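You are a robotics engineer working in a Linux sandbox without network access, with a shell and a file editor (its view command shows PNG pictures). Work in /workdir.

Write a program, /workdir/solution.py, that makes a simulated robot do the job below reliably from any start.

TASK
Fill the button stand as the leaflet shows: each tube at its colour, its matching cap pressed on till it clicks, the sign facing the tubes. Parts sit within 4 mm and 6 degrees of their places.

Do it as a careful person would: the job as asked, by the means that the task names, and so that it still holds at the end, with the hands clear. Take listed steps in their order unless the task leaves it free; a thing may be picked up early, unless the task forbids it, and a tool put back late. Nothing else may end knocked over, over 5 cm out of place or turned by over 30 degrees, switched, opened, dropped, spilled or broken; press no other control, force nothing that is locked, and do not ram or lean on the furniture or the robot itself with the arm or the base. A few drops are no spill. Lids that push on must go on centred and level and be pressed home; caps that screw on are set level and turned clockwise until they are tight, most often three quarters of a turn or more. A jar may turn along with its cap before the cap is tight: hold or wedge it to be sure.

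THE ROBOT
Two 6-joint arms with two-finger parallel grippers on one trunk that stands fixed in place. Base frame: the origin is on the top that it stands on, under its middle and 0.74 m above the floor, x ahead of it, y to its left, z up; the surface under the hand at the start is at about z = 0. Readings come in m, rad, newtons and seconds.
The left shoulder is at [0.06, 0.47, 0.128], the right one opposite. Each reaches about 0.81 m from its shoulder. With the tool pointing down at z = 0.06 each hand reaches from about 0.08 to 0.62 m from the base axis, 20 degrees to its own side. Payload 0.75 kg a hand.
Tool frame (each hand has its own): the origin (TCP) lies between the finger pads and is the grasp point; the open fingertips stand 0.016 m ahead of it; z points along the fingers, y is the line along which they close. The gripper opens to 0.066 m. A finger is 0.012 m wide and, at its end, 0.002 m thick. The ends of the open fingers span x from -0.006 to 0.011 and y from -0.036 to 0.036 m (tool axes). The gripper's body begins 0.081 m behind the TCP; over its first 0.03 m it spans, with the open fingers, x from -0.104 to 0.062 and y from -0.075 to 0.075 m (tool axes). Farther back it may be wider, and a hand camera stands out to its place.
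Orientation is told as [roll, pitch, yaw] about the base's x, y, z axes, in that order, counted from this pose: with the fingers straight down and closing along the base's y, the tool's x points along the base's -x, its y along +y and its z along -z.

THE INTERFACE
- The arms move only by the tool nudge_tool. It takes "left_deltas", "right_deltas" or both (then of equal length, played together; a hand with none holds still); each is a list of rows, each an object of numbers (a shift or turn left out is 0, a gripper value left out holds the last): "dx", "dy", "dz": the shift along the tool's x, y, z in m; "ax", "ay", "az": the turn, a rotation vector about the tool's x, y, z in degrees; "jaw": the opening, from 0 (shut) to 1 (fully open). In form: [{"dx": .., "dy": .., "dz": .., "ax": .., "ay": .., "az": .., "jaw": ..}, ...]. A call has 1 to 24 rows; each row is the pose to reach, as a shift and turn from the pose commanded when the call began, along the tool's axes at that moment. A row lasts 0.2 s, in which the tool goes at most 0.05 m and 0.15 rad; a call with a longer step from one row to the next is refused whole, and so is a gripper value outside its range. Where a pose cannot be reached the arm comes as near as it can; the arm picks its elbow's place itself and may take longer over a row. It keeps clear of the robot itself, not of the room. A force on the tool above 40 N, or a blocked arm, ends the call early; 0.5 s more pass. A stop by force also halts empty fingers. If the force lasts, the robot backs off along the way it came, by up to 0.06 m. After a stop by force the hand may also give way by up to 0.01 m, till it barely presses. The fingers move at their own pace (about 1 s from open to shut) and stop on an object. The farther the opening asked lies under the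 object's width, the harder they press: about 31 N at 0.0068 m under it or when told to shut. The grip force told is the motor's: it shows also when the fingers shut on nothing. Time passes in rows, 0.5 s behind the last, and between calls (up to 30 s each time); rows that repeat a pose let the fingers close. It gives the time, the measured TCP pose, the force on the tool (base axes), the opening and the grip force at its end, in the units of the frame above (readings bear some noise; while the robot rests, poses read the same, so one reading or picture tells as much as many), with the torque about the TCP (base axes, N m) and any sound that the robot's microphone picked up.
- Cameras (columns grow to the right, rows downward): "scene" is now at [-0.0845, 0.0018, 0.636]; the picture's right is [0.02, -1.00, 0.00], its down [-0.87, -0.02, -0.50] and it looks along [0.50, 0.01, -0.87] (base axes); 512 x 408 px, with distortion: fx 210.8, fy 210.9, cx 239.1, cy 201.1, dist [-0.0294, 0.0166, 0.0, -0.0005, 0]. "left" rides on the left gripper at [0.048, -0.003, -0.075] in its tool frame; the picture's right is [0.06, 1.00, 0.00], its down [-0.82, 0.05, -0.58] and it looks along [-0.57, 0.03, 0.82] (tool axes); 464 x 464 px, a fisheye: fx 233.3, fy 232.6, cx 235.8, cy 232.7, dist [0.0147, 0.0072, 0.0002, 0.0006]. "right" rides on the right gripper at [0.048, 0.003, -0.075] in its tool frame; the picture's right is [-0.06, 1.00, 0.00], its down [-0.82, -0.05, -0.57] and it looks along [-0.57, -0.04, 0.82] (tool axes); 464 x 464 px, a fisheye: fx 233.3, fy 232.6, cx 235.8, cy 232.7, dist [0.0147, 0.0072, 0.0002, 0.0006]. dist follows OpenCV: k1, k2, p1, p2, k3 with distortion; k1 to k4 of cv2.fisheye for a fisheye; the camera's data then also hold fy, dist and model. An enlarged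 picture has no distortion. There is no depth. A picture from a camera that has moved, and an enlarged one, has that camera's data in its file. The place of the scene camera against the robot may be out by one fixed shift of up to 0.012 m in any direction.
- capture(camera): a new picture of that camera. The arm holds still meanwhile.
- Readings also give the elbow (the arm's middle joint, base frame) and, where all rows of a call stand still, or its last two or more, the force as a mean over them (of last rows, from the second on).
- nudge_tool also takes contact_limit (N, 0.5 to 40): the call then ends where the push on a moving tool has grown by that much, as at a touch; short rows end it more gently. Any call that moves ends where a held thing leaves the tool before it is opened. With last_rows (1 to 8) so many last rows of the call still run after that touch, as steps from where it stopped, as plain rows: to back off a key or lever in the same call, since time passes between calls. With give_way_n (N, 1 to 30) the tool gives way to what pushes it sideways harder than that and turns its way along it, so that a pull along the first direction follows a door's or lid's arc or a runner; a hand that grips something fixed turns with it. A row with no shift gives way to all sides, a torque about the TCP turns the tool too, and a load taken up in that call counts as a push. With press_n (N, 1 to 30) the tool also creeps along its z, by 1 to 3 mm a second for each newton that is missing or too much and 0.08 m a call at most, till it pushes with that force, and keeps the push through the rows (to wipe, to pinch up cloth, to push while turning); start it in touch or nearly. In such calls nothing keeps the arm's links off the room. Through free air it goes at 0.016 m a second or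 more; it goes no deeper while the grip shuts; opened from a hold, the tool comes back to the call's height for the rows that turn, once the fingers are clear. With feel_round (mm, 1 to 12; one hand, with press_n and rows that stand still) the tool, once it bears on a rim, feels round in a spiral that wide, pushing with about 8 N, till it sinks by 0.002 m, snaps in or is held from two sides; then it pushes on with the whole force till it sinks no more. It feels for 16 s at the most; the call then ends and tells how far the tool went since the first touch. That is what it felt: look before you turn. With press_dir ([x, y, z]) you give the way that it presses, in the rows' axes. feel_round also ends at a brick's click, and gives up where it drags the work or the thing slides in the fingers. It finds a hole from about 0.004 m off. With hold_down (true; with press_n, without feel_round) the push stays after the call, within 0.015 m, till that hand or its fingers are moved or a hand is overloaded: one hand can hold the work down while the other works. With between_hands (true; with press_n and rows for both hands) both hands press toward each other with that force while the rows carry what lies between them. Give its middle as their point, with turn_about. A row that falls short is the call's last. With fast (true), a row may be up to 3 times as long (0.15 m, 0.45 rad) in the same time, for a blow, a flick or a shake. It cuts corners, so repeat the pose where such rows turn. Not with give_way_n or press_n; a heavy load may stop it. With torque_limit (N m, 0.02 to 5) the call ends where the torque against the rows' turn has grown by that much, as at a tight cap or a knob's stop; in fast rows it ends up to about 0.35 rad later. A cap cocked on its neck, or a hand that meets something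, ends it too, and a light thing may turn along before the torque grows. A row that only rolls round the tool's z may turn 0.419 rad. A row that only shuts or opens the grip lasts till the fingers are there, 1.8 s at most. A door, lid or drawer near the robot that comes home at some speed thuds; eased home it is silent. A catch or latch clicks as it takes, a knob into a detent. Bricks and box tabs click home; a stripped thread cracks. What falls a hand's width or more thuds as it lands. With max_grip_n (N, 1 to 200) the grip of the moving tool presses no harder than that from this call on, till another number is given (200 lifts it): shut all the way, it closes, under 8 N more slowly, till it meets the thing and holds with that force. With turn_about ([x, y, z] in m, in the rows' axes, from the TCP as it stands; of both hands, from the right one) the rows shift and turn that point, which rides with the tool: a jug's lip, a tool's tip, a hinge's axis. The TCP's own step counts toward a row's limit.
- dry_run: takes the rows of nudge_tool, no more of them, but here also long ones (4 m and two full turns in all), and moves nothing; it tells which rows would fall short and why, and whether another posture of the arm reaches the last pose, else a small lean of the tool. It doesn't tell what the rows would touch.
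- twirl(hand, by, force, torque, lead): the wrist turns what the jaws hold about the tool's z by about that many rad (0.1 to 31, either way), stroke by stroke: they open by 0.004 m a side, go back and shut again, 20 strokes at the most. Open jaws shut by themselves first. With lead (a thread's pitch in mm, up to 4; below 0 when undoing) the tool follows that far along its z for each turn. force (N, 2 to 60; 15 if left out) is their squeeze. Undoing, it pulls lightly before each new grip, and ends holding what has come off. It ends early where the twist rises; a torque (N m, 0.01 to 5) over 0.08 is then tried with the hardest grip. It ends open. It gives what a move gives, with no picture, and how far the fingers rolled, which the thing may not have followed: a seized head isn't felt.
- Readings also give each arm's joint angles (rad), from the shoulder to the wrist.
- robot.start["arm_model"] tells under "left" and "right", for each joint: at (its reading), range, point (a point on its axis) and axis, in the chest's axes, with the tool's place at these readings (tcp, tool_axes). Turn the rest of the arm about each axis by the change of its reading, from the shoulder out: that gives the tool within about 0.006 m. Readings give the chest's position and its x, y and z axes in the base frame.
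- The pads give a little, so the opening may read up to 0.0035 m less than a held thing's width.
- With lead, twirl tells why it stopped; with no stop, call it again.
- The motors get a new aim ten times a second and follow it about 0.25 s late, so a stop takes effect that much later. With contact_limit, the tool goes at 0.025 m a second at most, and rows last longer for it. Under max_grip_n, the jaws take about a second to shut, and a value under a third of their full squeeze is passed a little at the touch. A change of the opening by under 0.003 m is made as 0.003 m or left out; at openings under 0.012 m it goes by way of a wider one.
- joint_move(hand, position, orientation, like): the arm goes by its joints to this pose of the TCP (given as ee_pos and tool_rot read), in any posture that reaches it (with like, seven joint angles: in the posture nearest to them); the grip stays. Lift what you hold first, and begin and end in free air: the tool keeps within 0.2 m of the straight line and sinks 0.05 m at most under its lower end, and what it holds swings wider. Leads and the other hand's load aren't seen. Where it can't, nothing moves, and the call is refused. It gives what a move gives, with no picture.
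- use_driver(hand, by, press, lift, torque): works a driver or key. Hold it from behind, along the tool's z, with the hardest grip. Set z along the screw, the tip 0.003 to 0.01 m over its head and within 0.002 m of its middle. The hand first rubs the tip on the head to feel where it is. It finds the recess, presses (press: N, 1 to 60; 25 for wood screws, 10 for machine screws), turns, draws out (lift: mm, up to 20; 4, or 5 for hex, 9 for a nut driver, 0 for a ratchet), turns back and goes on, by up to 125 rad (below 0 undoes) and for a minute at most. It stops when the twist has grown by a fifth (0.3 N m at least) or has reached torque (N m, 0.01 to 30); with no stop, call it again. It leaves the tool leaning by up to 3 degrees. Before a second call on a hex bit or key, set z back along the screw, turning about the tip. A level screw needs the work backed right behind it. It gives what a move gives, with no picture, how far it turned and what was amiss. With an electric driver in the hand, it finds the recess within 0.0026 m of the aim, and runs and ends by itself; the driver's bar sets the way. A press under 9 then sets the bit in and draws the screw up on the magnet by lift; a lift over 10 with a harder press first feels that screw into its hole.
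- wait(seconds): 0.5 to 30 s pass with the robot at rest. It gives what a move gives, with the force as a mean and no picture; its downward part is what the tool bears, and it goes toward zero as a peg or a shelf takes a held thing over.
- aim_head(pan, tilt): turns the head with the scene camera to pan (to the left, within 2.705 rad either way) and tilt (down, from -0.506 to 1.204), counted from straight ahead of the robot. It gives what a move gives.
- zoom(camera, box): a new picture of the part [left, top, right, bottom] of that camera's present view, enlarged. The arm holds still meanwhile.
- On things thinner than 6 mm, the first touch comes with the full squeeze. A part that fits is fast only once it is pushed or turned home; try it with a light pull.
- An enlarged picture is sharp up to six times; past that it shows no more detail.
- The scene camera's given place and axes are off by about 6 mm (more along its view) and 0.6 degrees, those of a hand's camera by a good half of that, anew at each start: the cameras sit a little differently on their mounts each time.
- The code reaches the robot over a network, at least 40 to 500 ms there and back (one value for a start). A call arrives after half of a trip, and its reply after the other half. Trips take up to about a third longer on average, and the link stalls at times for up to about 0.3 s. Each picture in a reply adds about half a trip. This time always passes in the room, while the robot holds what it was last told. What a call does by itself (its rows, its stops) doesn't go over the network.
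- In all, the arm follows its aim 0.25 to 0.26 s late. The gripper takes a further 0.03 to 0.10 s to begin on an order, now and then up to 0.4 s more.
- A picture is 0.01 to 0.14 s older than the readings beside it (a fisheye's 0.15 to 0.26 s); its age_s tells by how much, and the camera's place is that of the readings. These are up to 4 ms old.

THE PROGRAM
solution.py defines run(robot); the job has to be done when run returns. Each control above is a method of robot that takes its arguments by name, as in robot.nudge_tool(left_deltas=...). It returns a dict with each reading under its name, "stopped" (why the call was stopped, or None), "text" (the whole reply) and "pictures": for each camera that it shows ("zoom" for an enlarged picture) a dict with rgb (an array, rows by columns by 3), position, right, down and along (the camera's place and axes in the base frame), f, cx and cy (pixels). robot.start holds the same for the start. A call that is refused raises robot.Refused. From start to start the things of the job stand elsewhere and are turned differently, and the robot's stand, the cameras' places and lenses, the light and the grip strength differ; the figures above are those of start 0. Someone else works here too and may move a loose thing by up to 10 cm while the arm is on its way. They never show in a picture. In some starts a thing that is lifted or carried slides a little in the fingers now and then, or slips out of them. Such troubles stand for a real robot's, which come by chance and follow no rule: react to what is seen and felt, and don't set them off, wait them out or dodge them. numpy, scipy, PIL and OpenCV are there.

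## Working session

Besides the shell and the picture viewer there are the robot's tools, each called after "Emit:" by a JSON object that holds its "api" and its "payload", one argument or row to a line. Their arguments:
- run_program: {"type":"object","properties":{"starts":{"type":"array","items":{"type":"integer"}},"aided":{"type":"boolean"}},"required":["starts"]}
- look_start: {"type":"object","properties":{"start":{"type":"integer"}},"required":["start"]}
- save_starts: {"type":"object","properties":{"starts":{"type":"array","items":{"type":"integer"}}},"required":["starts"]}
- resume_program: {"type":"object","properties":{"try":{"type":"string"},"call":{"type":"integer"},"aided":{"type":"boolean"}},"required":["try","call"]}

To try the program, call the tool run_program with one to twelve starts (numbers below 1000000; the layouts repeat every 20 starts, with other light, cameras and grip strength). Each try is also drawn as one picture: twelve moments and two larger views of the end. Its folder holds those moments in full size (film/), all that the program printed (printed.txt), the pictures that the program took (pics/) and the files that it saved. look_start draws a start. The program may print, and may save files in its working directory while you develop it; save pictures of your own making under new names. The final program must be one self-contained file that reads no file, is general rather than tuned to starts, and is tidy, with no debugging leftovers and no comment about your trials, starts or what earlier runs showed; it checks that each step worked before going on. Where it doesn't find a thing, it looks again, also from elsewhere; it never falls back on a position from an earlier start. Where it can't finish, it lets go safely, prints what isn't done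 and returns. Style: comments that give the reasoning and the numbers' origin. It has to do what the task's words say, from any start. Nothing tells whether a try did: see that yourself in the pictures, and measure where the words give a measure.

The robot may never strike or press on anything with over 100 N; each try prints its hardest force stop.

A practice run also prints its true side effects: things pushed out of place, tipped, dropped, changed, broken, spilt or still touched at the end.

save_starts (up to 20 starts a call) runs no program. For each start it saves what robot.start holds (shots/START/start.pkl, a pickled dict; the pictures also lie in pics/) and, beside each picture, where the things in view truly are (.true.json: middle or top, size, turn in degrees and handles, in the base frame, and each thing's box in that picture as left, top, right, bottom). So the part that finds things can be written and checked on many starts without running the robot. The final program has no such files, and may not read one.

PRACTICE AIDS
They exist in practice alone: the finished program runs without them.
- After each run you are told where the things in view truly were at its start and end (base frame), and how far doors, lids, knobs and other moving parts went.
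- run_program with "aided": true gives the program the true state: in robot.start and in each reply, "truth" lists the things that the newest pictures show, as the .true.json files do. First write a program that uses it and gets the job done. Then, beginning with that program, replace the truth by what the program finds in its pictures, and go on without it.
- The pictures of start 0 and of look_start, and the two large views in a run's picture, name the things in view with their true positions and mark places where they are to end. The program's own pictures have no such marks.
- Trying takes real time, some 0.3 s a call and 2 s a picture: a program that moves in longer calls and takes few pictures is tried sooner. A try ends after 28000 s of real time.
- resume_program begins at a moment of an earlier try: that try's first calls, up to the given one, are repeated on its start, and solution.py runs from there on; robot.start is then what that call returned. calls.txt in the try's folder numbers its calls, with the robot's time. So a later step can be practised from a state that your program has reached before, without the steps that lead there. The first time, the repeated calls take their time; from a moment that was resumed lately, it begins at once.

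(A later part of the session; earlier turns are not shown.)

```bash
cd /workdir; cat src/p3_things.py
```

```text
# ---------------------------------------------------------------- the things (all sizes measured in the pictures)

DOWN = np.diag([-1.0, 1.0, -1.0])
PAD = 0.004 * X  # the middle of a fingertip lies this far off the TCP


def attitude(heading, tilt):
    """Tool axes with the fingers down, leaning out by tilt toward heading, and closing across that heading."""
    return turn(Z, heading) @ turn(Y, -tilt) @ DOWN


def pinch(point, heading, tilt, depth):
    """A thing's pose in the tool frame when its point lies between the pads, that far behind the fingertips."""
    return inv(pose(point, attitude(heading, tilt)) @ pose((depth - 0.016) * Z - PAD))


def box_skin(low, high, spacing):
    axes = [np.linspace(a, b, int(np.ceil((b - a) / spacing)) + 1) for a, b in zip(low, high)]
    points = np.stack(np.meshgrid(*axes), -1).reshape(-1, 3)
    return points[np.any(np.isclose(points, low) | np.isclose(points, high), axis=1)]


class Solid:
    """A box, or a cylinder about z, that stands on the origin of T and reaches by half along x and y."""

    def __init__(self, T, half, height, is_round=False):
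        self.T, self.is_round = T @ pose(height / 2 * Z), is_round
        self.half = np.r_[half, height / 2]

    def distance(self, points):
        q = np.abs(apply(inv(self.T), points))
        if self.is_round:
            q[..., 0], q[..., 1] = np.hypot(q[..., 0], q[..., 1]), 0
        q -= self.half
        return length(np.maximum(q, 0)) + np.minimum(q.max(-1), 0)


class Thing:
    """T is its pose in the base frame. merit(pic, T) tells roughly how well a picture shows it at the poses T
    of the camera's frame, and edges(eye) what an exact fit goes by."""

    T = None
    pivot = np.zeros(3)
    least_hits, least_share = 40, 0

    def align(self, pictures, T, cov, about=None, other_starts=(), share=0):
        """The pose near T at which the pictures show it, or None. T is uncertain by cov in the frame about, which
        is a level one at the thing's pivot unless it is given. At least that share of its edges has to be found."""
        if about is None:
            about = upright(T @ pose(self.pivot), apply(T, self.pivot)[2])
        views = [(pic, self.edges, lambda x, eye=inv(pic.T): eye @ nudged(T, x, about)) for pic in pictures]
        fit = best_fit(views, cov, lambda x: sum(self.merit(pic, place(x)) for pic, _, place in views), 0.55, other_starts)
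        shown = all(self.shows(pic, place(fit.x)) for pic, _, place in views)
        if not shown or fit.hits < self.least_hits or fit.share < max(share, self.least_share):
            return None
        return nudged(T, fit.x, about)

    def shows(self, pic, T):
        return True


class Stand(Thing):
    """Its frame lies in the middle of its top, x along the row of holes, y toward the slot."""

    name, least_hits, least_share = "stand", 50, 0.42
    HALF, HEIGHT = np.array([0.125, 0.055]), 0.040
    HOLES, HOLE_RADIUS, HOLE_DEPTH = np.array([[x, -0.012, 0] for x in (-0.087, -0.029, 0.029, 0.087)]), 0.018, 0.026
    MARKS, MARK_HALF = HOLES * X - 0.043 * Y, (0.017 * X, 0.007 * Y)
    SLOT, SLOT_HALF = 0.0385 * Y, (0.0708 * X, 0.0032 * Y)
    SURROUND = box_skin([-0.14, -0.07, 0], [0.14, 0.07, 0], 1)

    def __init__(self):
        self.colours = None  # of the marks, along x
        self.filled = {}  # for each colour that has its tube: how high the top button stands over the hole

    def hole(self, colour):
        return self.HOLES[self.colours.index(colour)]

    def in_sight(self, points, eye):
        """Which points of the top aren't hidden from the eye by the tubes."""
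        way, free = eye - points, np.ones(len(points), bool)
        for colour, height in self.filled.items():
            to_hole = (self.hole(colour) - points)[:, :2]
            along = np.clip(np.sum(to_hole * way[:, :2], 1) / np.sum(way[:, :2] ** 2, 1), 0, height / max(eye[2], height))
            free &= length(along[:, None] * way[:, :2] - to_hole) > Cap.RADIUS + 0.001
        return free

    def solids(self):
        return [Solid(raised(self.T, -self.HEIGHT), self.HALF, self.HEIGHT)]

    def edges(self, eye):
        edges, wood = Edges(), label_set(WOOD, SHADE)
        for hole, mark, colour in zip(self.HOLES, self.MARKS, self.colours):
            edges.arc(hole, self.HOLE_RADIUS, radial(around(32)), -LUMA, label_set(HOLLOW, SHADE, WOOD), wood)
            edges.rectangle(mark, *self.MARK_HALF, 0.003, TINT[colour] - TINT[WOOD], label_set(colour), wood)
        edges.rectangle(self.SLOT, *self.SLOT_HALF, 0.004, -LUMA, wood | label_set(HOLLOW, BLACK), wood)
        a, b = self.HALF[0] * X, self.HALF[1] * Y
        for out, along in ((a, b), (-a, b), (b, a), (-b, a)):
            if (eye - out) @ unit(out) < -0.005:  # the far edges stand against the table, the near ones against a dim side
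                edges.line(out - along, out + along, unit(out), 0.005, X - Z, wood, label_set(GREY))
            elif (eye - out) @ unit(out) > 0.1 * eye[2]:
                edges.line(out - along, out + along, unit(out), 0.005, LUMA, wood, label_set(WOOD, SHADE, HOLLOW))
        edges.keep(self.in_sight(edges.arrays()[0], eye))
        return edges

    def merit(self, pic, T):
        cross = np.array([[0, 0, 0], X, -X, Y, -Y])
        wood = [[x, y, 0] for x in np.linspace(-0.116, 0.116, 9) for y in (0.018, 0.05)]
        wood += [[x, y, 0] for x in np.linspace(-0.116, 0.116, 5) for y in (-0.012, -0.046)]
        beyond = [[x, y, 0] for x in np.linspace(-0.11, 0.11, 5) for y in (-0.066, 0.066)]
        beyond += [[x, y, 0] for x in (-0.137, 0.137) for y in (-0.04, 0, 0.04)]
        merit = pic.score(T, wood, {WOOD: 1, SHADE: 0.2, GREY: -1.5}) + pic.score(T, beyond, {WOOD: -0.7})
        merit += pic.score(T, self.SLOT + np.linspace(-0.06, 0.06, 5)[:, None] * X, {HOLLOW: 0.5, SHADE: 0.5, GREY: -0.5})
        for hole, mark, colour in zip(self.HOLES, self.MARKS, self.colours or [None] * 4):
            gains = dict.fromkeys(range(4) if colour is None else [colour], 2)
            if colour in self.filled:
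                merit += pic.score(T, hole + self.filled[colour] * Z + 0.009 * cross, gains)
                merit += pic.score(T, mark + cross * [0.012, 0.004, 0], {colour: 1})
            else:
                merit += pic.score(T, hole + 0.011 * cross, {HOLLOW: 1, SHADE: 1, WOOD: -0.3, GREY: -0.5})
                merit += pic.score(T, mark + cross * [0.012, 0.004, 0], {**gains, GREY: -0.5})
        return merit


class Leaflet(Thing):
    """Only an obstacle: a white board that leans back. Its frame lies in the middle of its foot, y to the back."""

    name, least_merit = "leaflet", 18
    HALF, SLANT = 0.21, pose(axes=turn(X, np.radians(-28)))

    def solids(self):
        return [Solid(self.T @ self.SLANT @ pose(0.03 * Y), (self.HALF, 0.03), 0.30),
                Solid(self.T @ pose(0.13 * Y), (self.HALF, 0.065), 0.12)]

    def merit(self, pic, T):
        def border(by):
            return ([[x, 0, -by] for x in np.linspace(-0.2, 0.2, 24)]
                    + [[side * (self.HALF + by), 0, z] for side in (-1, 1) for z in np.linspace(0.01, 0.28, 14)])

        return sum(pic.whiter(T @ self.SLANT, border(-by), border(2 * by)) for by in (0.005, 0.012)) / 2


class Part(Thing):
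    """A thing to be put in. WIDTH lies between the fingers, which open by GAPE more to take it. The hand looks
    at it from RISE above the grip. It goes SEAT deep into its place, which is first seen from ENTRY above.
    In the fingers it may turn by about SWAY degrees about the tool's axes, and by any of PIVOTS after a knock."""

    SWAY, PIVOTS = (0.75, 1.5, 0.75), (-12, -7.5, -4, 4, 7.5, 12)
    done, berths = False, pose()[None]  # the ways in which it can be in its place, home or not

    @property
    def least_opening(self):
        return min(0.7 * self.WIDTH, self.WIDTH - 0.0035)

    def certainty(self, pictures, T):
        """From 1 up, a fit at T can be trusted."""
        return 1

    def surest(self, pictures, fits):
        """The most certain of the poses that were found, or None if none can be trusted."""
        certainty, T = best_of((0 if T is None else self.certainty(pictures, T), T) for T in fits)
        return T if certainty >= 1 else None


class RoundPart(Part):
    """A tube or a cap. Its frame lies in the middle of its underside, and a coloured button shows on top.

    One that has fallen lies on its side, with its x axis straight down, or upside down.
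    """

    BUTTON, GAPE = 0.0125, 0.022
    clicked = True  # a tube needs no click
    turns = turns_at(0, around(24))

    def __init__(self, colour):
        self.colour, self.name = colour, f"{COLOURS[colour]} {type(self).__name__.lower()}"
        self.shades = (GREEN, BOARD) if colour == GREEN else (colour,)  # in shadow, green is as dark as the sign's board
        self.pivot = self.TOP * Z
        lying = turns_at(self.RADIUS, around(12)) @ pose(axes=turn(Y, np.pi / 2)) @ pose(-self.HEIGHT / 2 * Z)
        upturned = pose(self.HEIGHT * Z, turn(Y, np.pi))[None]
        self.rests = [pose()[None], lying, upturned][:self.RESTS]  # the ways it can rest on the table, by their tumbles

    def solids(self):
        return [Solid(self.T, (self.RADIUS, self.RADIUS), self.HEIGHT, True)]

    def skin(self):
        return np.concatenate([self.RADIUS * radial(around(10)) + z * Z for z in np.arange(0, self.HEIGHT, 0.018)])

    def middle(self, T):
        return apply(T, self.HEIGHT / 2 * Z)

    def doubt(self, T, mm, height):
        return doubts([mm, mm, height], [0.5, 0.5, 1.5 * mm * (tumbles(T) == 1)])

    def grips(self, T):
        """Poses in the tool frame for taking it at T, and their costs.

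        For an upright one, a tilted hand reaches farther but sees the top less well. A fallen one is best taken so
        that the hand can tip it back by a quarter turn, and set it down so without touching the table.
        """
        if not tumbles(T):
            tilts = np.radians([4, 11, 18, 24, 29])
            return np.array([pinch(self.GRIP * Z, 0, tilt, self.DEPTH) for tilt in tilts]), 6 * (tilts - 0.15) ** 2
        grips = np.array([pinch(z * Z, 0, tilt, 0.7 * self.DEPTH) for z in self.FALLEN_GRIPS for tilt in around(72)])
        tools = self.rests[tumbles(T) - 1][0] @ self.turns @ inv(grips)[:, None]
        return grips, np.minimum(table_costs(tools).min(1), 4) + 10 * np.repeat(self.GRIP - np.array(self.FALLEN_GRIPS), 72)

    def is_handy(self, held):
        """Whether the hand's camera sees the top and the way down, as it does with the grips for an upright one."""
        return -0.1 < np.arctan2(-held[0, 2], -held[2, 2]) < 0.65

    def ring(self, pic, T, radius, gains):
        return pic.score(T, self.TOP * Z + radius * radial(around(12)), gains)

    def button_merit(self, pic, T):
        return sum(self.ring(pic, T, radius, {self.colour: gain})
                   for radius, gain in ((0.006, 0.5), (0.0105, 0.5), (0.015, -0.4), (0.02, -0.2)))

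    def white_ring(self, pic, T):
        out = radial(around(12))
        return pic.whiter(T, 0.016 * out + (self.TOP - 0.003) * Z, 0.026 * out + (self.TOP - 0.003) * Z)

    def end_merit(self, pic, T):
        """Which end is which: the button shows if the top is toward the camera, and never near the underside."""
        facing = np.clip(4 * unit(inv(T)[..., :3, 3] - self.HEIGHT / 2 * Z)[..., 2], -1, 1)
        top, *bottom = (pic.total(pic.vivid[self.colour], T, z * Z + 0.006 * radial(around(12)))
                        for z in (self.TOP, -0.013, -0.005, 0.003))
        return facing * np.where(facing > 0, top - 5, np.max(bottom, 0)) / 2

    def shows(self, pic, T):
        """In the hand's shadow a fallen cap is no paler than the table, so its edges alone have to do."""
        if tumbles(pic.T @ T):
            return isinstance(self, Cap) or self.merit(pic, T[None])[0] > 0.6 * self.least_merit
        return self.ring(pic, T, 0.008, dict.fromkeys(self.shades, 1)) >= 4


class Tube(RoundPart):
    RADIUS, BORE, HEIGHT, TOP = 0.016, 0.015, 0.090, 0.0855
    WIDTH, GRIP, DEPTH, RISE, SEAT, ENTRY = 0.032, 0.070, 0.014, 0.052, Stand.HOLE_DEPTH, 0.108
    RESTS, FALLEN_GRIPS, FALLEN_SHARE = 2, (0.069, 0.048), 0.33
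    least_merit, sure_merit = 12, 14

    def edges(self, eye):
        edges, out, colour = Edges(), radial(around(48)), label_set(self.colour)
        edges.cylinder(eye, self.RADIUS, 0, self.HEIGHT, OUTLINE, ~label_set(HOLLOW, BLACK))
        if eye[2] > self.HEIGHT:
            # The rim is paler than what shows through the mouth, most of all in the channel that the colour lacks.
            edges.arc(self.HEIGHT * Z, self.BORE, out, -np.eye(3)[TINT[self.colour].argmin()])
            # The top button may lie a millimetre off the axis, so only a few points of its far edge count.
            far = out[::3][out[::3] @ unit(eye * [1, 1, 0]) < -0.2]
            edges.arc(self.TOP * Z, self.BUTTON, far, TINT[self.colour] - 1, colour, ~colour)
        return edges

    def clues(self, pic):
        return pic.pastel[self.colour] > 0.5

    def merit(self, pic, T):
        """The stack of buttons makes the clear tube busy with edges, against plain table or wood."""
        if tumbles(pic.T @ T[0]):
            return self.lying_merit(pic, T)
        edges = Edges()
        edges.cylinder(inv(T[0])[:3, 3], self.RADIUS, 0, self.HEIGHT, OUTLINE)
        points, _, outward = edges.arrays()[:3]
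        return self.button_merit(pic, T) + sum(gain * pic.total(pic.busy, T, points + offset * unit(outward), 0.3)
                                               for offset, gain in ((-0.004, 0.1), (-0.0005, 0.2), (0.0015, -0.2), (0.004, -0.1)))

    def lying_merit(self, pic, T):
        """A pastel band, with none beside it and beyond its ends."""
        band = [[0, y, z] for y in (-0.009, 0, 0.009) for z in np.linspace(0.004, 0.083, 9)]
        beside = [[0, y, z] for y in (-0.026, -0.018, 0.018, 0.026) for z in np.linspace(0.004, 0.083, 5)]
        beside += [[0, y, z] for y in (-0.006, 0.006) for z in (-0.016, -0.008, 0.095, 0.103)]
        pastel = pic.pastel[self.colour]
        return pic.total(pastel, T, band) - pic.total(pastel, T, beside) + self.end_merit(pic, T)

    def far_merit(self, pic, T):
        """From afar an upright tube is a button without a white ring, with a pastel stack under it."""
        return (self.button_merit(pic, T) - 0.5 * self.white_ring(pic, T)
                + pic.total(pic.pastel[self.colour], T, np.linspace(0.012, 0.047, 8)[:, None] * Z))


class Cap(RoundPart):
    RADIUS, BORE, BODY, HEIGHT, TOP = 0.019, 0.0162, 0.016, 0.0194, 0.0194
    WIDTH, GRIP, DEPTH, RISE, SEAT, ENTRY = 0.038, 0.0105, 0.007, 0.04, 0.014, 0.065
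    RESTS, FALLEN_GRIPS, FALLEN_SHARE = 3, (0.0095,), 0.55
    SWAY = (0.15, 3, 0.15)
    least_hits, least_merit, sure_merit, clicked = 25, 13, 17, False

    def edges(self, eye):
        edges, colour = Edges(), label_set(*self.shades)
        edges.cylinder(eye, self.RADIUS, 0, self.BODY, OUTLINE)
        if eye[2] > self.BODY:  # the button, whose edges are rounded, leads the fit: the shadow can pass for the outline
            edges.cylinder(eye, self.BUTTON, self.BODY + 0.001, self.TOP - 0.0004, TINT[self.colour] - 1.3, colour, ~colour)
            edges.outline_reach = 2
        if eye[2] < 0:
            edges.arc(0 * Z, self.BORE, radial(around(48)), -LUMA)
        return edges

    def clues(self, pic):
        """Where a fallen one may be: within its radius of something white."""
        return cv2.distanceTransform(np.uint8(pic.pale < 1.15), cv2.DIST_L2, 3) < self.RADIUS * pic.f[0] / pic.T[2, 3]

    def merit(self, pic, T):
        return (self.button_merit, self.lying_merit, self.upturned_merit)[tumbles(pic.T @ T[0])](pic, T)

    def lying_merit(self, pic, T):
        """The top of its wall is a well lit strip, paler than its ends and the table."""
        arc = self.RADIUS * radial(np.pi + np.linspace(-0.9, 0.9, 7))
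        strip = sum(pic.paler(T, arc + inside * Z, arc + outside * Z, 0.8)
                    for inside, outside in ((0.002, -0.003), (0.005, -0.008), (0.014, 0.019), (0.011, 0.024)))
        return 0.55 * strip + self.end_merit(pic, T)

    def upturned_merit(self, pic, T):
        """Its rim is a pale ring, with no colour in it."""
        out = radial(around(20))
        rim = np.minimum(*(pic.paler(T, 0.0176 * out, radius * out, 0.8) for radius in (0.0135, 0.023)))
        return rim + pic.score(T, 0.006 * out, dict.fromkeys((RED, YELLOW, GREEN, BLUE, HOLLOW, BLACK, BOARD), -0.5))

    def far_merit(self, pic, T):
        return self.button_merit(pic, T) + 0.5 * self.white_ring(pic, T)


class Sign(Part):
    """A dark green board with wooden edges. Its frame lies in the middle of its lower edge; the print faces -y."""

    name, least_merit = "sign", 20
    HALF, HEIGHT, IN_HOLDER = 0.070, 0.160, 0.005
    WIDTH, GRIP, GAPE, RISE, SEAT, ENTRY = 0.004, 0.142, 0.03, 0.045, 0.026, 0.05
    SURROUND = box_skin([-0.085, -0.015, -0.02], [0.085, 0.015, 0.19], 1)
    SWAY = (0.75, 7, 0.75)  # it hangs in the pads as on a hinge
    turns, rests, pivot = pose()[None], [turns_at(0, around(12))], 0.1 * Z
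    # Home, or with one corner on the slot's bottom and the lower edge on the slot's other end.
    berths = np.array([pose(), *(pose([-0.012 * side, 0, 0.0135], turn(Y, 0.19 * side)) for side in (-1, 1))])

    def solids(self):
        return [Solid(self.T, (self.HALF, self.WIDTH / 2), self.HEIGHT)]

    def skin(self):
        return box_skin([-self.HALF, -0.002, 0], [self.HALF, 0.002, self.HEIGHT], 0.018)

    def doubt(self, T, mm, height):
        return doubts([mm, mm, height], [0.5, 0.5, 2])

    def grips(self, T):
        """Poses in the tool frame, and their costs. The hand takes the top edge, best near the middle, where the
        board's weight doesn't twist it in the pads. It may lean along the board to reach farther."""
        grips, costs = [], []
        for heading in (0, np.pi):
            for tilt in np.radians(np.arange(-10, 71, 10)):
                for x in np.linspace(-0.056, 0.056, 9):
                    held = pinch(x * radial(heading) + self.GRIP * Z, heading, tilt, 0.009)
                    gap = Solid(held, (self.HALF, 0.08), self.HEIGHT).distance(BODY).min()
                    if gap > 0.012:
                        grips.append(held)
                        costs.append(300 * x**2 + 0.3 * tilt**2 + strain(gap, 0.025))
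        return np.array(grips), np.array(costs)

    def certainty(self, pictures, T):
        """Seen edge on, a tipped board looks like a level one. So one picture of its face has to show its top and
        its sides, by more points than the grain of wood matches by chance."""
        best = 0
        for pic in pictures:
            eye = apply(inv(T), pic.T[:3, 3])
            if abs(unit(eye - self.pivot)[1]) > 0.3:
                x, _, z = match_edges(pic, inv(pic.T) @ T, self.edges(eye), 1.5)[0].T
                best = max(best, min(np.isclose(z, self.HEIGHT).sum() / 12, np.isclose(abs(x), self.HALF).sum() / 20))
        return best

    def face_merit(self, pic, T, inside, outside):
        front, back = (pic.score(T, inside, gains) - pic.score(T, outside, gains)
                       for gains in ({BOARD: 1}, {SHADE: 1, HOLLOW: 1, WOOD: 0.6}))
        return np.where(inv(T)[..., 1, 3] < 0, front, back)

    def far_merit(self, pic, T):
        """Its face's colour along its lower half and up its sides, clear of the lettering, and not round it."""
        xs, zs = np.linspace(-0.064, 0.064, 7), np.linspace(0.034, 0.153, 7)
        board = [[x, 0, z] for x in xs for z in zs if z < 0.08 or z > 0.15 or abs(x) > 0.06]
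        beyond = [[x, 0, z] for x in (-0.077, 0.077) for z in zs] + [[x, 0, z] for x in xs for z in (0.168, -0.008)]
        return self.face_merit(pic, T, board, beyond)

    def edges(self, eye):
        """The outline of its wooden sides that are toward the eye, and of its green face if that is."""
        edges, wood, middle = Edges(Stand.HEIGHT), label_set(WOOD, SHADE, HOLLOW), self.HEIGHT / 2 * Z
        a, b, thick = self.HALF * X, self.HEIGHT / 2 * Z, self.WIDTH / 2 * Y
        facing = np.sign(eye[1]) if abs(eye[1]) > 0.012 else 0
        if facing < 0:
            edges.rectangle(middle - thick, a, b, 0.004, -LUMA, label_set(BOARD), ~label_set(BOARD, BLACK))
        for out, along in ((a, b), (-a, b), (b, a), (-b, a)):
            ends, shown = middle + out + np.array([-along, along]), (eye - middle - out) @ out > 0
            step = TINT[WOOD] - 0.75 if out is b and shown else 0.6 * TINT[WOOD] - 1  # the top is well lit, the rest dim
            if not shown:
                if facing > 0:
                    edges.line(*(ends + thick), unit(out), 0.004, step, wood)
                continue
            for side in {-1, 1} - {facing}:
                edges.line(*(ends + side * thick), side * Y, 0.003, step, wood)
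            for end, way in zip(ends, (-along, along)):
                if (eye - end) @ way < 0:
                    edges.line(end - thick, end + thick, unit(way), 0.0008, OUTLINE, wood)
                elif out is b:
                    edges.line(end - thick, end + thick, unit(way), 0.0008, LUMA, wood, wood)
        return edges

    def merit(self, pic, T):
        """Seen edge on, it is a wooden strip, whose top is better lit than its end. Else its face's border counts."""
        def border(way):
            return [point for by in way * np.array([0.0015, 0.004, 0.012]) for s in np.linspace(-1, 1, 9)
                    for point in ([0.06 * s, 0, self.HEIGHT + by], *([side * (self.HALF + by), 0, 0.095 + 0.055 * s] for side in (-1, 1)))]

        near = np.sign(inv(T[0])[0, 3]) * X
        corner, wood = self.HALF * near + self.HEIGHT * Z, {WOOD: 1, SHADE: 1, HOLLOW: 1}
        steps = np.linspace(0.002, 0.138, 18)[:, None]
        strip = np.concatenate([corner - steps * near, corner - 1.14 * steps * Z])
        merit = pic.score(T, strip, wood) - 0.25 * sum(pic.score(T, strip + y * Y, wood) for y in (-0.008, -0.004, 0.004, 0.008))
        steps = np.array([[0.001], [0.002], [0.004], [0.007], [0.011]])
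        merit += pic.paler(T, corner - steps * near, corner - steps * Z)
        return merit + self.far_merit(pic, T) + self.face_merit(pic, T, border(-1), border(1)) / 2
```

```bash
cd /workdir; cat src/p4_arm.py src/p6_table.py
```

```text
# ---------------------------------------------------------------- the arms

# Link lengths, the upper arm's offset angle and the joints' ranges, from robot.start["arm_model"]. The wrist is
# kept bent one way only, clear of the straight pose in which its two roll joints line up.
UPPER, FORE, HAND, BEND = 0.306, 0.300, 0.1997, 0.1974
LOWEST = np.array([-2.9, -1.7, 0.1, -2.9, 0.15, -2.95])
HIGHEST = np.array([2.9, 1.17, 3.0, 2.9, 2.12, 2.95])
REACH = 0.594  # from shoulder to wrist, a little short of the straight arm
FLANGE = turn(Y, np.pi / 2)
OPEN = 0.066


class Setback(Exception):
    """A step didn't work; the job looks at the table again and goes on from what it finds."""


def forward(shoulder, q):
    """The tool's pose at the joint angles q, and each joint's place and axis."""
    R = turn(Z, q[0])
    elbow = shoulder + UPPER * R @ turn(Y, q[1] + BEND) @ Z
    joints = [(shoulder, Z), (shoulder, R @ Y), (elbow, R @ Y)]
    R = R @ turn(Y, q[1] + q[2] - np.pi / 2)
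    wrist = elbow + FORE * R @ X
    for axis, angle in zip((X, Y, X), q[3:]):
        joints.append((wrist, R @ axis))
        R = R @ turn(axis, angle)
    return pose(wrist + HAND * R @ X, R @ FLANGE), joints


def wrist_of(T):
    return T[..., :3, 3] - HAND * T[..., :3, 2]


def backward(shoulder, T):
    """The joint angles for the tool's pose, with the elbow up."""
    w = wrist_of(T) - shoulder
    d = np.clip(length(w), 0.05, UPPER + FORE - 1e-5)
    rise = np.arctan2(w[..., 2], length(w[..., :2]))
    lift = np.pi / 2 - rise - np.arccos((UPPER**2 + d * d - FORE**2) / (2 * UPPER * d)) - BEND
    slope = np.arccos((FORE**2 + d * d - UPPER**2) / (2 * FORE * d)) - rise
    M = turn(Y, -slope) @ turn(Z, -bearing(w)) @ T[..., :3, :3] @ FLANGE.T
    return np.stack([bearing(w), lift, slope + np.pi / 2 - lift, np.arctan2(M[..., 1, 0], -M[..., 2, 0]),
                     np.arccos(np.clip(M[..., 0, 0], -1, 1)), np.arctan2(M[..., 0, 1], M[..., 0, 2])], -1)


def finger_edges(eye=None):
    """The outline of the fully open fingertips as the hand's camera sees it, in the tool frame."""
    edges, looks = Edges(), (-LUMA, label_set(BLACK), ~label_set(BLACK, BOARD))
    for side in (-1, 1):
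        near, far = np.array([0.0093, 0.0336 * side, 0.016]), np.array([-0.0011, 0.0336 * side, 0.016])
        edges.line(near, far, Z, 0.001, *looks)
        edges.line(far, far + [-0.0043, 0, -0.025], -X, 0.001, *looks)
        edges.line(near, near + [0.0043, 0.0135 * side, -0.025], X, 0.001, *looks)
    return edges


class Link:
    """The robot's controls, and the newest readings of any reply."""

    def __init__(self, robot):
        self.robot, self.state, self.clicks = robot, dict(robot.start), 0

    def call(self, name, **arguments):
        try:
            reply = getattr(self.robot, name)(**arguments)
        except self.robot.Refused as why:
            raise Setback(f"{name} was refused: {why}") from None
        self.state.update(reply)
        self.clicks += "snap" in reply["text"]
        return reply

    def capture(self, camera):
        return Picture(self.call("capture", camera=camera)["pictures"][camera])

    def zoom(self, camera, whole, points):
        """An enlarged picture of that part of the picture whole in which the points lie."""
        uv = np.clip(whole.project(points), 0, whole.size - 1)
        centre, half = (uv.max(0) + uv.min(0)) / 2, np.maximum(np.ptp(uv, axis=0) / 2, whole.size / 12)
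        box = np.r_[np.maximum(centre - half, 0), np.minimum(centre + half, whole.size - 1)]
        pic = Picture(self.call("zoom", camera=camera, box=box.astype(int).tolist())["pictures"]["zoom"], whole.white)
        pic.T = whole.T
        return pic


class Arm:
    """One arm, with a running estimate of where its hand truly is.

    The readings are out by millimetres and degrees. A Kalman filter explains that by six joint offsets, a shift of
    the whole arm against the scene camera's frame, and a small rest that holds only near where it was seen.
    """

    LOCAL = doubts([1.5] * 3, [0.4] * 3)

    def __init__(self, link, name):
        self.link, self.name = link, name
        start = link.robot.start
        self.shoulder = np.add(start["chest position"], start["arm_model"][name]["point"][1])
        self.bias = np.zeros(14)
        self.cov = np.diag(np.r_[np.array([0.015] * 3 + [0.04] * 3 + [0.008] * 2) ** 2, np.diag(self.LOCAL)])
        self.view = Picture(start["pictures"][name])  # the camera's newest whole picture
        self.mount = inv(self.reading) @ self.view.T
        self.calibrated = False
        self.mishaps = []  # tool poses at which a step failed: another try had better differ
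        self.load = self.held = None  # the thing in the fingers, and its pose in the tool frame

    def value(self, key):
        return np.array(self.link.state[f"{self.name}_{key}"])

    @property
    def reading(self):
        return pose(self.value("ee_pos"), Rotation.from_euler("xyz", self.value("tool_rot")).as_matrix() @ DOWN)

    @property
    def tool(self):
        return self.true(self.reading)

    def true(self, reading):
        q = backward(self.shoulder, reading)
        bend = inv(forward(self.shoulder, q)[0]) @ forward(self.shoulder, q + self.bias[:6])[0]
        return pose([*self.bias[6:8], 0]) @ reading @ bend @ twist(self.bias[8:])

    def to_read(self, T):
        """The reading at which the hand is truly at T, or as near as it gets without locking the elbow."""
        reading = T
        for _ in range(3):
            reading = reading @ inv(self.true(reading)) @ T
            w = wrist_of(reading) - self.shoulder
            reading = pose(unit(w) * min(0, REACH + 0.005 - length(w))) @ reading
        return reading

    def slack(self, T):
        """How far within its reach the arm has the poses T, in metres; 0.1 rad of a joint counts as 0.01 m."""
        shoulder = self.shoulder + [*self.bias[6:8], 0]
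        q = backward(shoulder, T)
        return np.minimum(REACH - length(wrist_of(T) - shoulder), 0.1 * np.minimum(q - LOWEST, HIGHEST - q).min(-1))

    # ------------------------------------------------ seeing

    def look(self):
        self.view = self.link.capture(self.name)
        self.view.T = self.tool @ self.mount
        return self.view

    def zoom(self, points):
        self.view.T = self.tool @ self.mount  # an idle arm creeps a little while the other one works
        return self.link.zoom(self.name, self.view, points)

    def find_fingers(self, pic):
        """Corrects the camera's place on the hand by where it sees the open fingertips."""
        points, _, outward = finger_edges().arrays()[:3]

        def place(x):
            return inv(self.mount) @ twist(x)

        def merit(x):
            return sum(pic.score(place(x), points + 0.002 * side * outward, {BLACK: -0.3 * side}) for side in (-1, 1))

        cov = doubts([3] * 3, [0.3] * 3)
        fit = Fit([(pic, finger_edges, place)], cov, search(merit, cov), (4, 3, 2))
        if fit.share > 0.7:
            self.mount = inv(twist(fit.x)) @ self.mount
            pic.T = self.tool @ self.mount
        return fit.share > 0.7

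    def find_itself(self, pic, stand, needed=True):
        """Corrects the estimate of the hand's pose by where its camera sees the stand."""
        T, joints = forward(self.shoulder, backward(self.shoulder, self.reading) + self.bias[:6])
        R, seen = T[:3, :3], inv(self.tool) @ stand.T
        by_joint = np.array([np.r_[np.cross(axis, T[:3, 3] - point) @ R, axis @ R] for point, axis in joints]).T
        H = np.hstack([by_joint, np.vstack([R.T[:, :2], np.zeros((3, 2))]), np.eye(6)])

        def place(x):
            return inv(twist(x) @ self.mount) @ seen

        for leeway in (0, 3):  # the second time, allowing that the stand has been nudged
            cov = self.cov.copy()
            cov[8:, 8:] += leeway**2 * self.LOCAL
            doubt = H @ cov @ H.T
            fit = best_fit([(pic, stand.edges, place)], doubt, lambda x: stand.merit(pic, place(x)), 0.7)
            if fit.hits >= stand.least_hits and fit.share > 0.3:
                gain = cov @ H.T @ inv(doubt)
                self.bias, self.cov = self.bias + gain @ fit.x, cov - gain @ (doubt - fit.cov) @ gain.T
                pic.T = self.tool @ self.mount
                return True
        if needed:
            raise Setback(f"the {self.name} hand doesn't see the stand where it was")
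        return False

    def square_load(self):
        """The jaws centre what they close on, and turn it into the plane of the pads."""
        grip, up = self.load.GRIP * Z, unit(self.held[:3, 2] * [1, 0, 1])
        across = Y * (np.sign(self.held[1, 1]) if isinstance(self.load, Sign) else 1)
        self.held = pose(apply(self.held, grip) * [1, 0, 1], np.array([np.cross(across, up), across, up]).T) @ pose(-grip)

    # ------------------------------------------------ moving

    def send(self, readings, jaw=None, **options):
        """Runs rows through the readings. They count from where the hand stands, not from its last command,
        so every move also makes good what the soft joints fell short by before."""
        first = base = self.reading
        for k in range(0, len(readings), 24):
            rows = []
            for T in readings[k:k + 24]:
                v = untwist(inv(base) @ T) * np.repeat([1, 180 / np.pi], 3)
                rows.append(dict(zip(("dx", "dy", "dz", "ax", "ay", "az"), v.tolist())))
                if jaw is not None:
                    rows[-1]["jaw"] = float(np.clip(jaw / OPEN, 0, 1))
            reply, base = self.link.call("nudge_tool", **{f"{self.name}_deltas": rows}, **options), T
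            if reply["stopped"]:
                break
        way = untwist(inv(first) @ self.reading)
        keep = np.exp(-(length(way[:3]) + 0.2 * length(way[3:])) / 0.15)
        fade = np.r_[np.ones(8), np.full(6, keep)]
        self.bias, self.cov = self.bias * fade, self.cov * np.outer(fade, fade)
        self.cov[8:, 8:] += (1 - keep**2) * self.LOCAL
        if self.load is not None and self.value("opening") < self.load.least_opening:
            lost, self.load = self.load, None
            raise Setback(f"the {lost.name} left the fingers")
        if reply["stopped"] and "contact_limit" not in options:
            raise Setback(f"the {self.name} arm was stopped: {reply['stopped']}")
        return reply

    def move(self, *poses, step=0.025, **options):
        """Goes through the true poses on straight lines, by at most step (m) a row, easing in and out."""
        knots = [self.reading] + [self.to_read(T) for T in poses]
        ways = [untwist(inv(A) @ B) for A, B in zip(knots, knots[1:])]
        marks = np.cumsum([0] + [max(length(w[:3]) / step, length(w[3:]) / min(0.12, 6 * step), 1e-6) for w in ways])
        n = int(np.ceil(marks[-1])) + (2 if marks[-1] > 2 else 0)
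        pace = np.minimum(1, (0.5 + np.minimum(np.arange(n), np.arange(n)[::-1])) / 1.5)
        readings = []
        for s in np.cumsum(pace) / pace.sum() * marks[-1]:
            k = min(np.searchsorted(marks, s), len(ways)) - 1
            readings.append(knots[k] @ twist(ways[k] * (s - marks[k]) / (marks[k + 1] - marks[k])))
        return self.send(readings, **options)

    def jaws(self, width):
        return self.send([self.reading], width)

    def rise(self, height):
        """Goes straight up. The joints' friction turns round on the way, so a first move may fall well short."""
        goal = raised(self.tool, height)
        for _ in range(3):
            self.move(goal, step=0.008)
            if (goal - self.tool)[2, 3] < 0.004:
                return
        if (goal - self.tool)[2, 3] > 0.02:
            raise Setback(f"the {self.name} hand doesn't come up")

    def settle(self, T, point, tolerance):
        """Brings the point of the tool frame to where the pose T has it, within the tolerance seen from above.

        Friction leaves each joint short on the side it came from. So the hand always ends by the same small loop,
        from above and from one side; the lag is then the same each time, and the next loop makes it good.
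        """
        side = np.cross(Z, unit((T[:3, 3] - self.shoulder) * [1, 1, 0]))
        for _ in range(4):
            self.move(pose(0.012 * Z + 0.008 * side) @ T, raised(T, 0.010), T, step=0.005)
            if length((apply(self.tool, point) - apply(T, point))[:2]) < tolerance:
                break

    def lower(self, depth, force, step=0.003, short=np.inf):
        """Goes straight down by depth, or till it bears on something with that force.

        Joint friction can also end such a move, so it goes on for as long as the hand still sinks. It also goes on
        where it has fallen short by more than short.
        """
        goal = self.tool[2, 3] - depth
        for _ in range(5):
            before = self.tool
            reply = self.move(raised(before, goal - before[2, 3]), step=step, contact_limit=force)
            if before[2, 3] - self.tool[2, 3] < 0.0015 or not (reply["stopped"] or self.tool[2, 3] - goal > short):
                break

# ---------------------------------------------------------------- what lies where

# Places all over the part of the table that the hands reach, in random order.
PLACES = np.random.default_rng(0).permutation(np.mgrid[-0.05:0.7:0.003, -0.55:0.55:0.003, 0:1].reshape(3, -1).T)


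def places_near(point, radius):
    return PLACES[length((PLACES - point)[:, :2]) < radius]


def refine(pic, merit, T, cov):
    """The merit of the best pose near T, and that pose; cov holds in a level frame."""
    about = upright(T, T[2, 3])

    def merits(x):
        return merit(pic, inv(pic.T) @ nudged(T, x, about))

    x = search(merits, cov, 5, 150)
    return merits(x[None])[0], nudged(T, x, about)


def best_match(pic, merit, mask, seen_at, frames, cov, places=PLACES, tries=300):
    """Tries a thing in each of the frames at those places over which, at the height seen_at, the mask is set."""
    places = places[pic.look_up(mask, pic.project(places + seen_at * Z), False)][:tries]
    if not len(places):
        return -np.inf, None
    T = (pose(places)[:, None] @ frames).reshape(-1, 4, 4)
    return best_of(refine(pic, merit, T[k], cov) for k in np.argsort(-merit(pic, inv(pic.T) @ T))[:4])


def best_of(finds):
    return max(finds, key=lambda find: find[0])


class Table:
    """The things of the job and the obstacles, as the pictures last showed them."""

    def __init__(self, link):
        self.link, self.stand, self.leaflet, self.sign = link, Stand(), Leaflet(), Sign()
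        self.tubes, self.caps = [Tube(c) for c in range(4)], [Cap(c) for c in range(4)]
        self.parts = [*self.tubes, *self.caps, self.sign]
        self.holder, self.correction, self.whole = [], None, None

    def solids(self, *without):
        things = [thing for thing in (self.stand, self.leaflet, *self.parts) if thing not in without]
        return MAST + self.holder + [solid for thing in things if thing.T is not None for solid in thing.solids()]

    def place(self, part):
        """The pose in which the part is to end."""
        stand = self.stand
        if part is self.sign:
            return stand.T @ pose(stand.SLOT - part.SEAT * Z)
        foot = stand.hole(part.colour) - stand.HOLE_DEPTH * Z
        return stand.T @ pose(foot + (Tube.HEIGHT - Cap.SEAT) * Z if isinstance(part, Cap) else foot)

    def is_near_place(self, part):
        return length((part.T - self.place(part) @ part.berths)[:, :3, 3]).min() < 0.012

    def survey(self, in_hand):
        """Finds everything with the scene camera. A part that doesn't show is left without a pose."""
        self.whole = whole = self.link.capture("scene")
        if self.correction is None:
            self.find_stand(whole)
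        whole.T = self.correction @ whole.T
        self.follow_stand(whole)
        foot = (whole.pale[:-3] > 1.1) & (whole.pale[:-3] > whole.pale[3:] + 0.12)
        merit, T = best_match(whole, self.leaflet.merit, foot, 0, turns_at(0, np.radians(np.arange(-130, -45, 3))),
                              doubts([25, 6, 0], [0, 0, 2]), PLACES[np.abs(PLACES[:, 1]) < 0.4])
        if merit > self.leaflet.least_merit:
            self.leaflet.T = T
        pictures = [self.link.zoom("scene", whole, box_skin([0.05, y, 0], [0.58, y + 0.5, 0.05], 1))
                    for y in (-0.04, -0.46)]
        for part in self.parts:
            if part in in_hand:
                part.T = None
            elif not part.done:
                self.spot(part, pictures)
        sign = self.sign
        if sign.T is not None and not sign.done:
            self.orient_sign(self.link.zoom("scene", whole, apply(sign.T, sign.SURROUND)))

    def rough_stand(self, whole):
        """The stand's rough pose, from a search of the whole table, and an enlarged picture of it."""
        stand = self.stand
        _, T = best_match(whole, stand.merit, whole.labels == WOOD, stand.HEIGHT, turns_at(stand.HEIGHT, around(48)),
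                          doubts([6, 6, 0], [0, 0, 3]))
        if T is None:
            raise Setback("the stand doesn't show")
        return T, self.link.zoom("scene", whole, apply(T, stand.SURROUND))

    def find_stand(self, whole):
        """The stand lies level and its size is known, so the first sight of it also corrects the camera's pose."""
        stand = self.stand
        T, close = self.rough_stand(whole)
        _, T = refine(close, stand.merit, T, doubts([3, 3, 8], [0, 0, 1.5]))
        marks = close.label_at(close.project(apply(T, stand.MARKS))).tolist()
        if sorted(marks) != [RED, YELLOW, GREEN, BLUE]:
            raise Setback("the stand's colour marks don't show")
        stand.colours = marks
        seen = stand.align([close], T, doubts([5, 5, 8], [0.6, 0.6, 2]))
        if seen is None:
            raise Setback("the stand doesn't show")
        stand.T = upright(seen, stand.HEIGHT)
        self.correction = stand.T @ inv(seen)

    def follow_stand(self, whole):
        """Looks for the stand where it was, else anywhere; what is in it has moved along."""
        stand, cov = self.stand, doubts([4, 4, 0.5], [0, 0, 2])
        seen = stand.align([self.link.zoom("scene", whole, apply(stand.T, stand.SURROUND))], stand.T, cov)
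        if seen is None:
            T, close = self.rough_stand(whole)
            seen = stand.align([close], T, cov)
        if seen is None:
            raise Setback("the stand doesn't show")
        T = upright(seen, stand.HEIGHT)
        for part in self.parts:
            if part.done:
                part.T = T @ inv(stand.T) @ part.T
        stand.T = T

    def levels(self, places):
        """Sorts places into those on the open table and those on the stand, each with its height."""
        on_stand = np.all(np.abs(apply(inv(self.stand.T), places)[:, :2]) < self.stand.HALF + 0.005, -1)
        on_table = ~on_stand
        if self.leaflet.T is not None:
            x, y, _ = apply(inv(self.leaflet.T), places).T
            on_table &= (np.abs(x) > self.leaflet.HALF + 0.03) | (y < -0.01)
        return (0, places[on_table]), (self.stand.HEIGHT, places[on_stand])

    def spot(self, part, pictures, places=PLACES):
        """Seeks a part in the pictures: in its place, else upright at one of the places, else fallen."""
        cov = doubts([3, 3, 3], [1, 3, 0]) if part is self.sign else doubts([3, 3, 0], [0, 0, 0])
        berths = self.place(part) @ part.berths
        merit, T = best_of(refine(pic, part.far_merit, berth, cov) for pic in pictures for berth in berths)
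        if merit < part.least_merit or length((T - berths)[:, :2, 3]).min() > 0.008:
            spot_upright = self.spot_sign if part is self.sign else self.spot_round
            merit, T = best_of(spot_upright(part, pic, places) for pic in pictures)
            if part is not self.sign and merit < part.sure_merit:
                merit, T = best_of([(merit, T), *(find for pic in pictures for find in self.spot_fallen(part, pic, places))])
        part.T = T if merit >= part.least_merit else None

    def spot_sign(self, sign, pic, places):
        return best_of(best_match(pic, sign.far_merit, np.isin(pic.labels, face), 0.095, turns_at(sign.IN_HOLDER, around(36)),
                                  doubts([10, 10, 0], [0, 0, 6]), self.levels(places)[0][1])
                       for face in ([BOARD], [SHADE, HOLLOW]))

    def spot_round(self, part, pic, places):
        return best_of(best_match(pic, part.far_merit, pic.labels == part.colour, level + part.TOP, pose(level * Z)[None],
                                  doubts([3, 3, 0], [0, 0, 0]), some) for level, some in self.levels(places))

    def spot_fallen(self, part, pic, places):
        """The best finds for each way and level that the part may have fallen to, clear of the other things.

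        Its colour tells less now, so its outline has to show too.
        """
        for level, free in self.levels(places):
            for solid in self.solids(part):
                free = free[solid.distance(free + (level + 0.015) * Z) > 0.007]
            for rest in part.rests[1:]:
                merit, T = best_match(pic, part.merit, part.clues(pic), level + 0.018, raised(rest, level),
                                      part.doubt(rest[0], 3, 1), free, 1000)
                if T is not None and tumbles(T) == 1:
                    ways = nudged(T, np.outer(around(2), np.eye(6)[5]), pose(part.middle(T)))
                    merit, T = best_of(refine(pic, part.merit, way, part.doubt(T, mm, 1)) for way in ways for mm in (3, 10))
                if merit >= part.least_merit and part.align([pic], T, part.doubt(T, 3, 2.5), share=part.FALLEN_SHARE) is not None:
                    yield merit, T

    def orient_sign(self, pic):
        sign = self.sign
        seen = sign.align([pic], sign.T, doubts([6, 10, 3], [1, 0.5, 4]))
        if self.is_near_place(sign):
            sign.T = sign.T if seen is None else seen
        else:
            sign.T = upright(sign.T if seen is None else seen, sign.IN_HOLDER)
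            self.holder = [Solid(upright(sign.T, 0), (0.08, 0.03), 0.03)]
```

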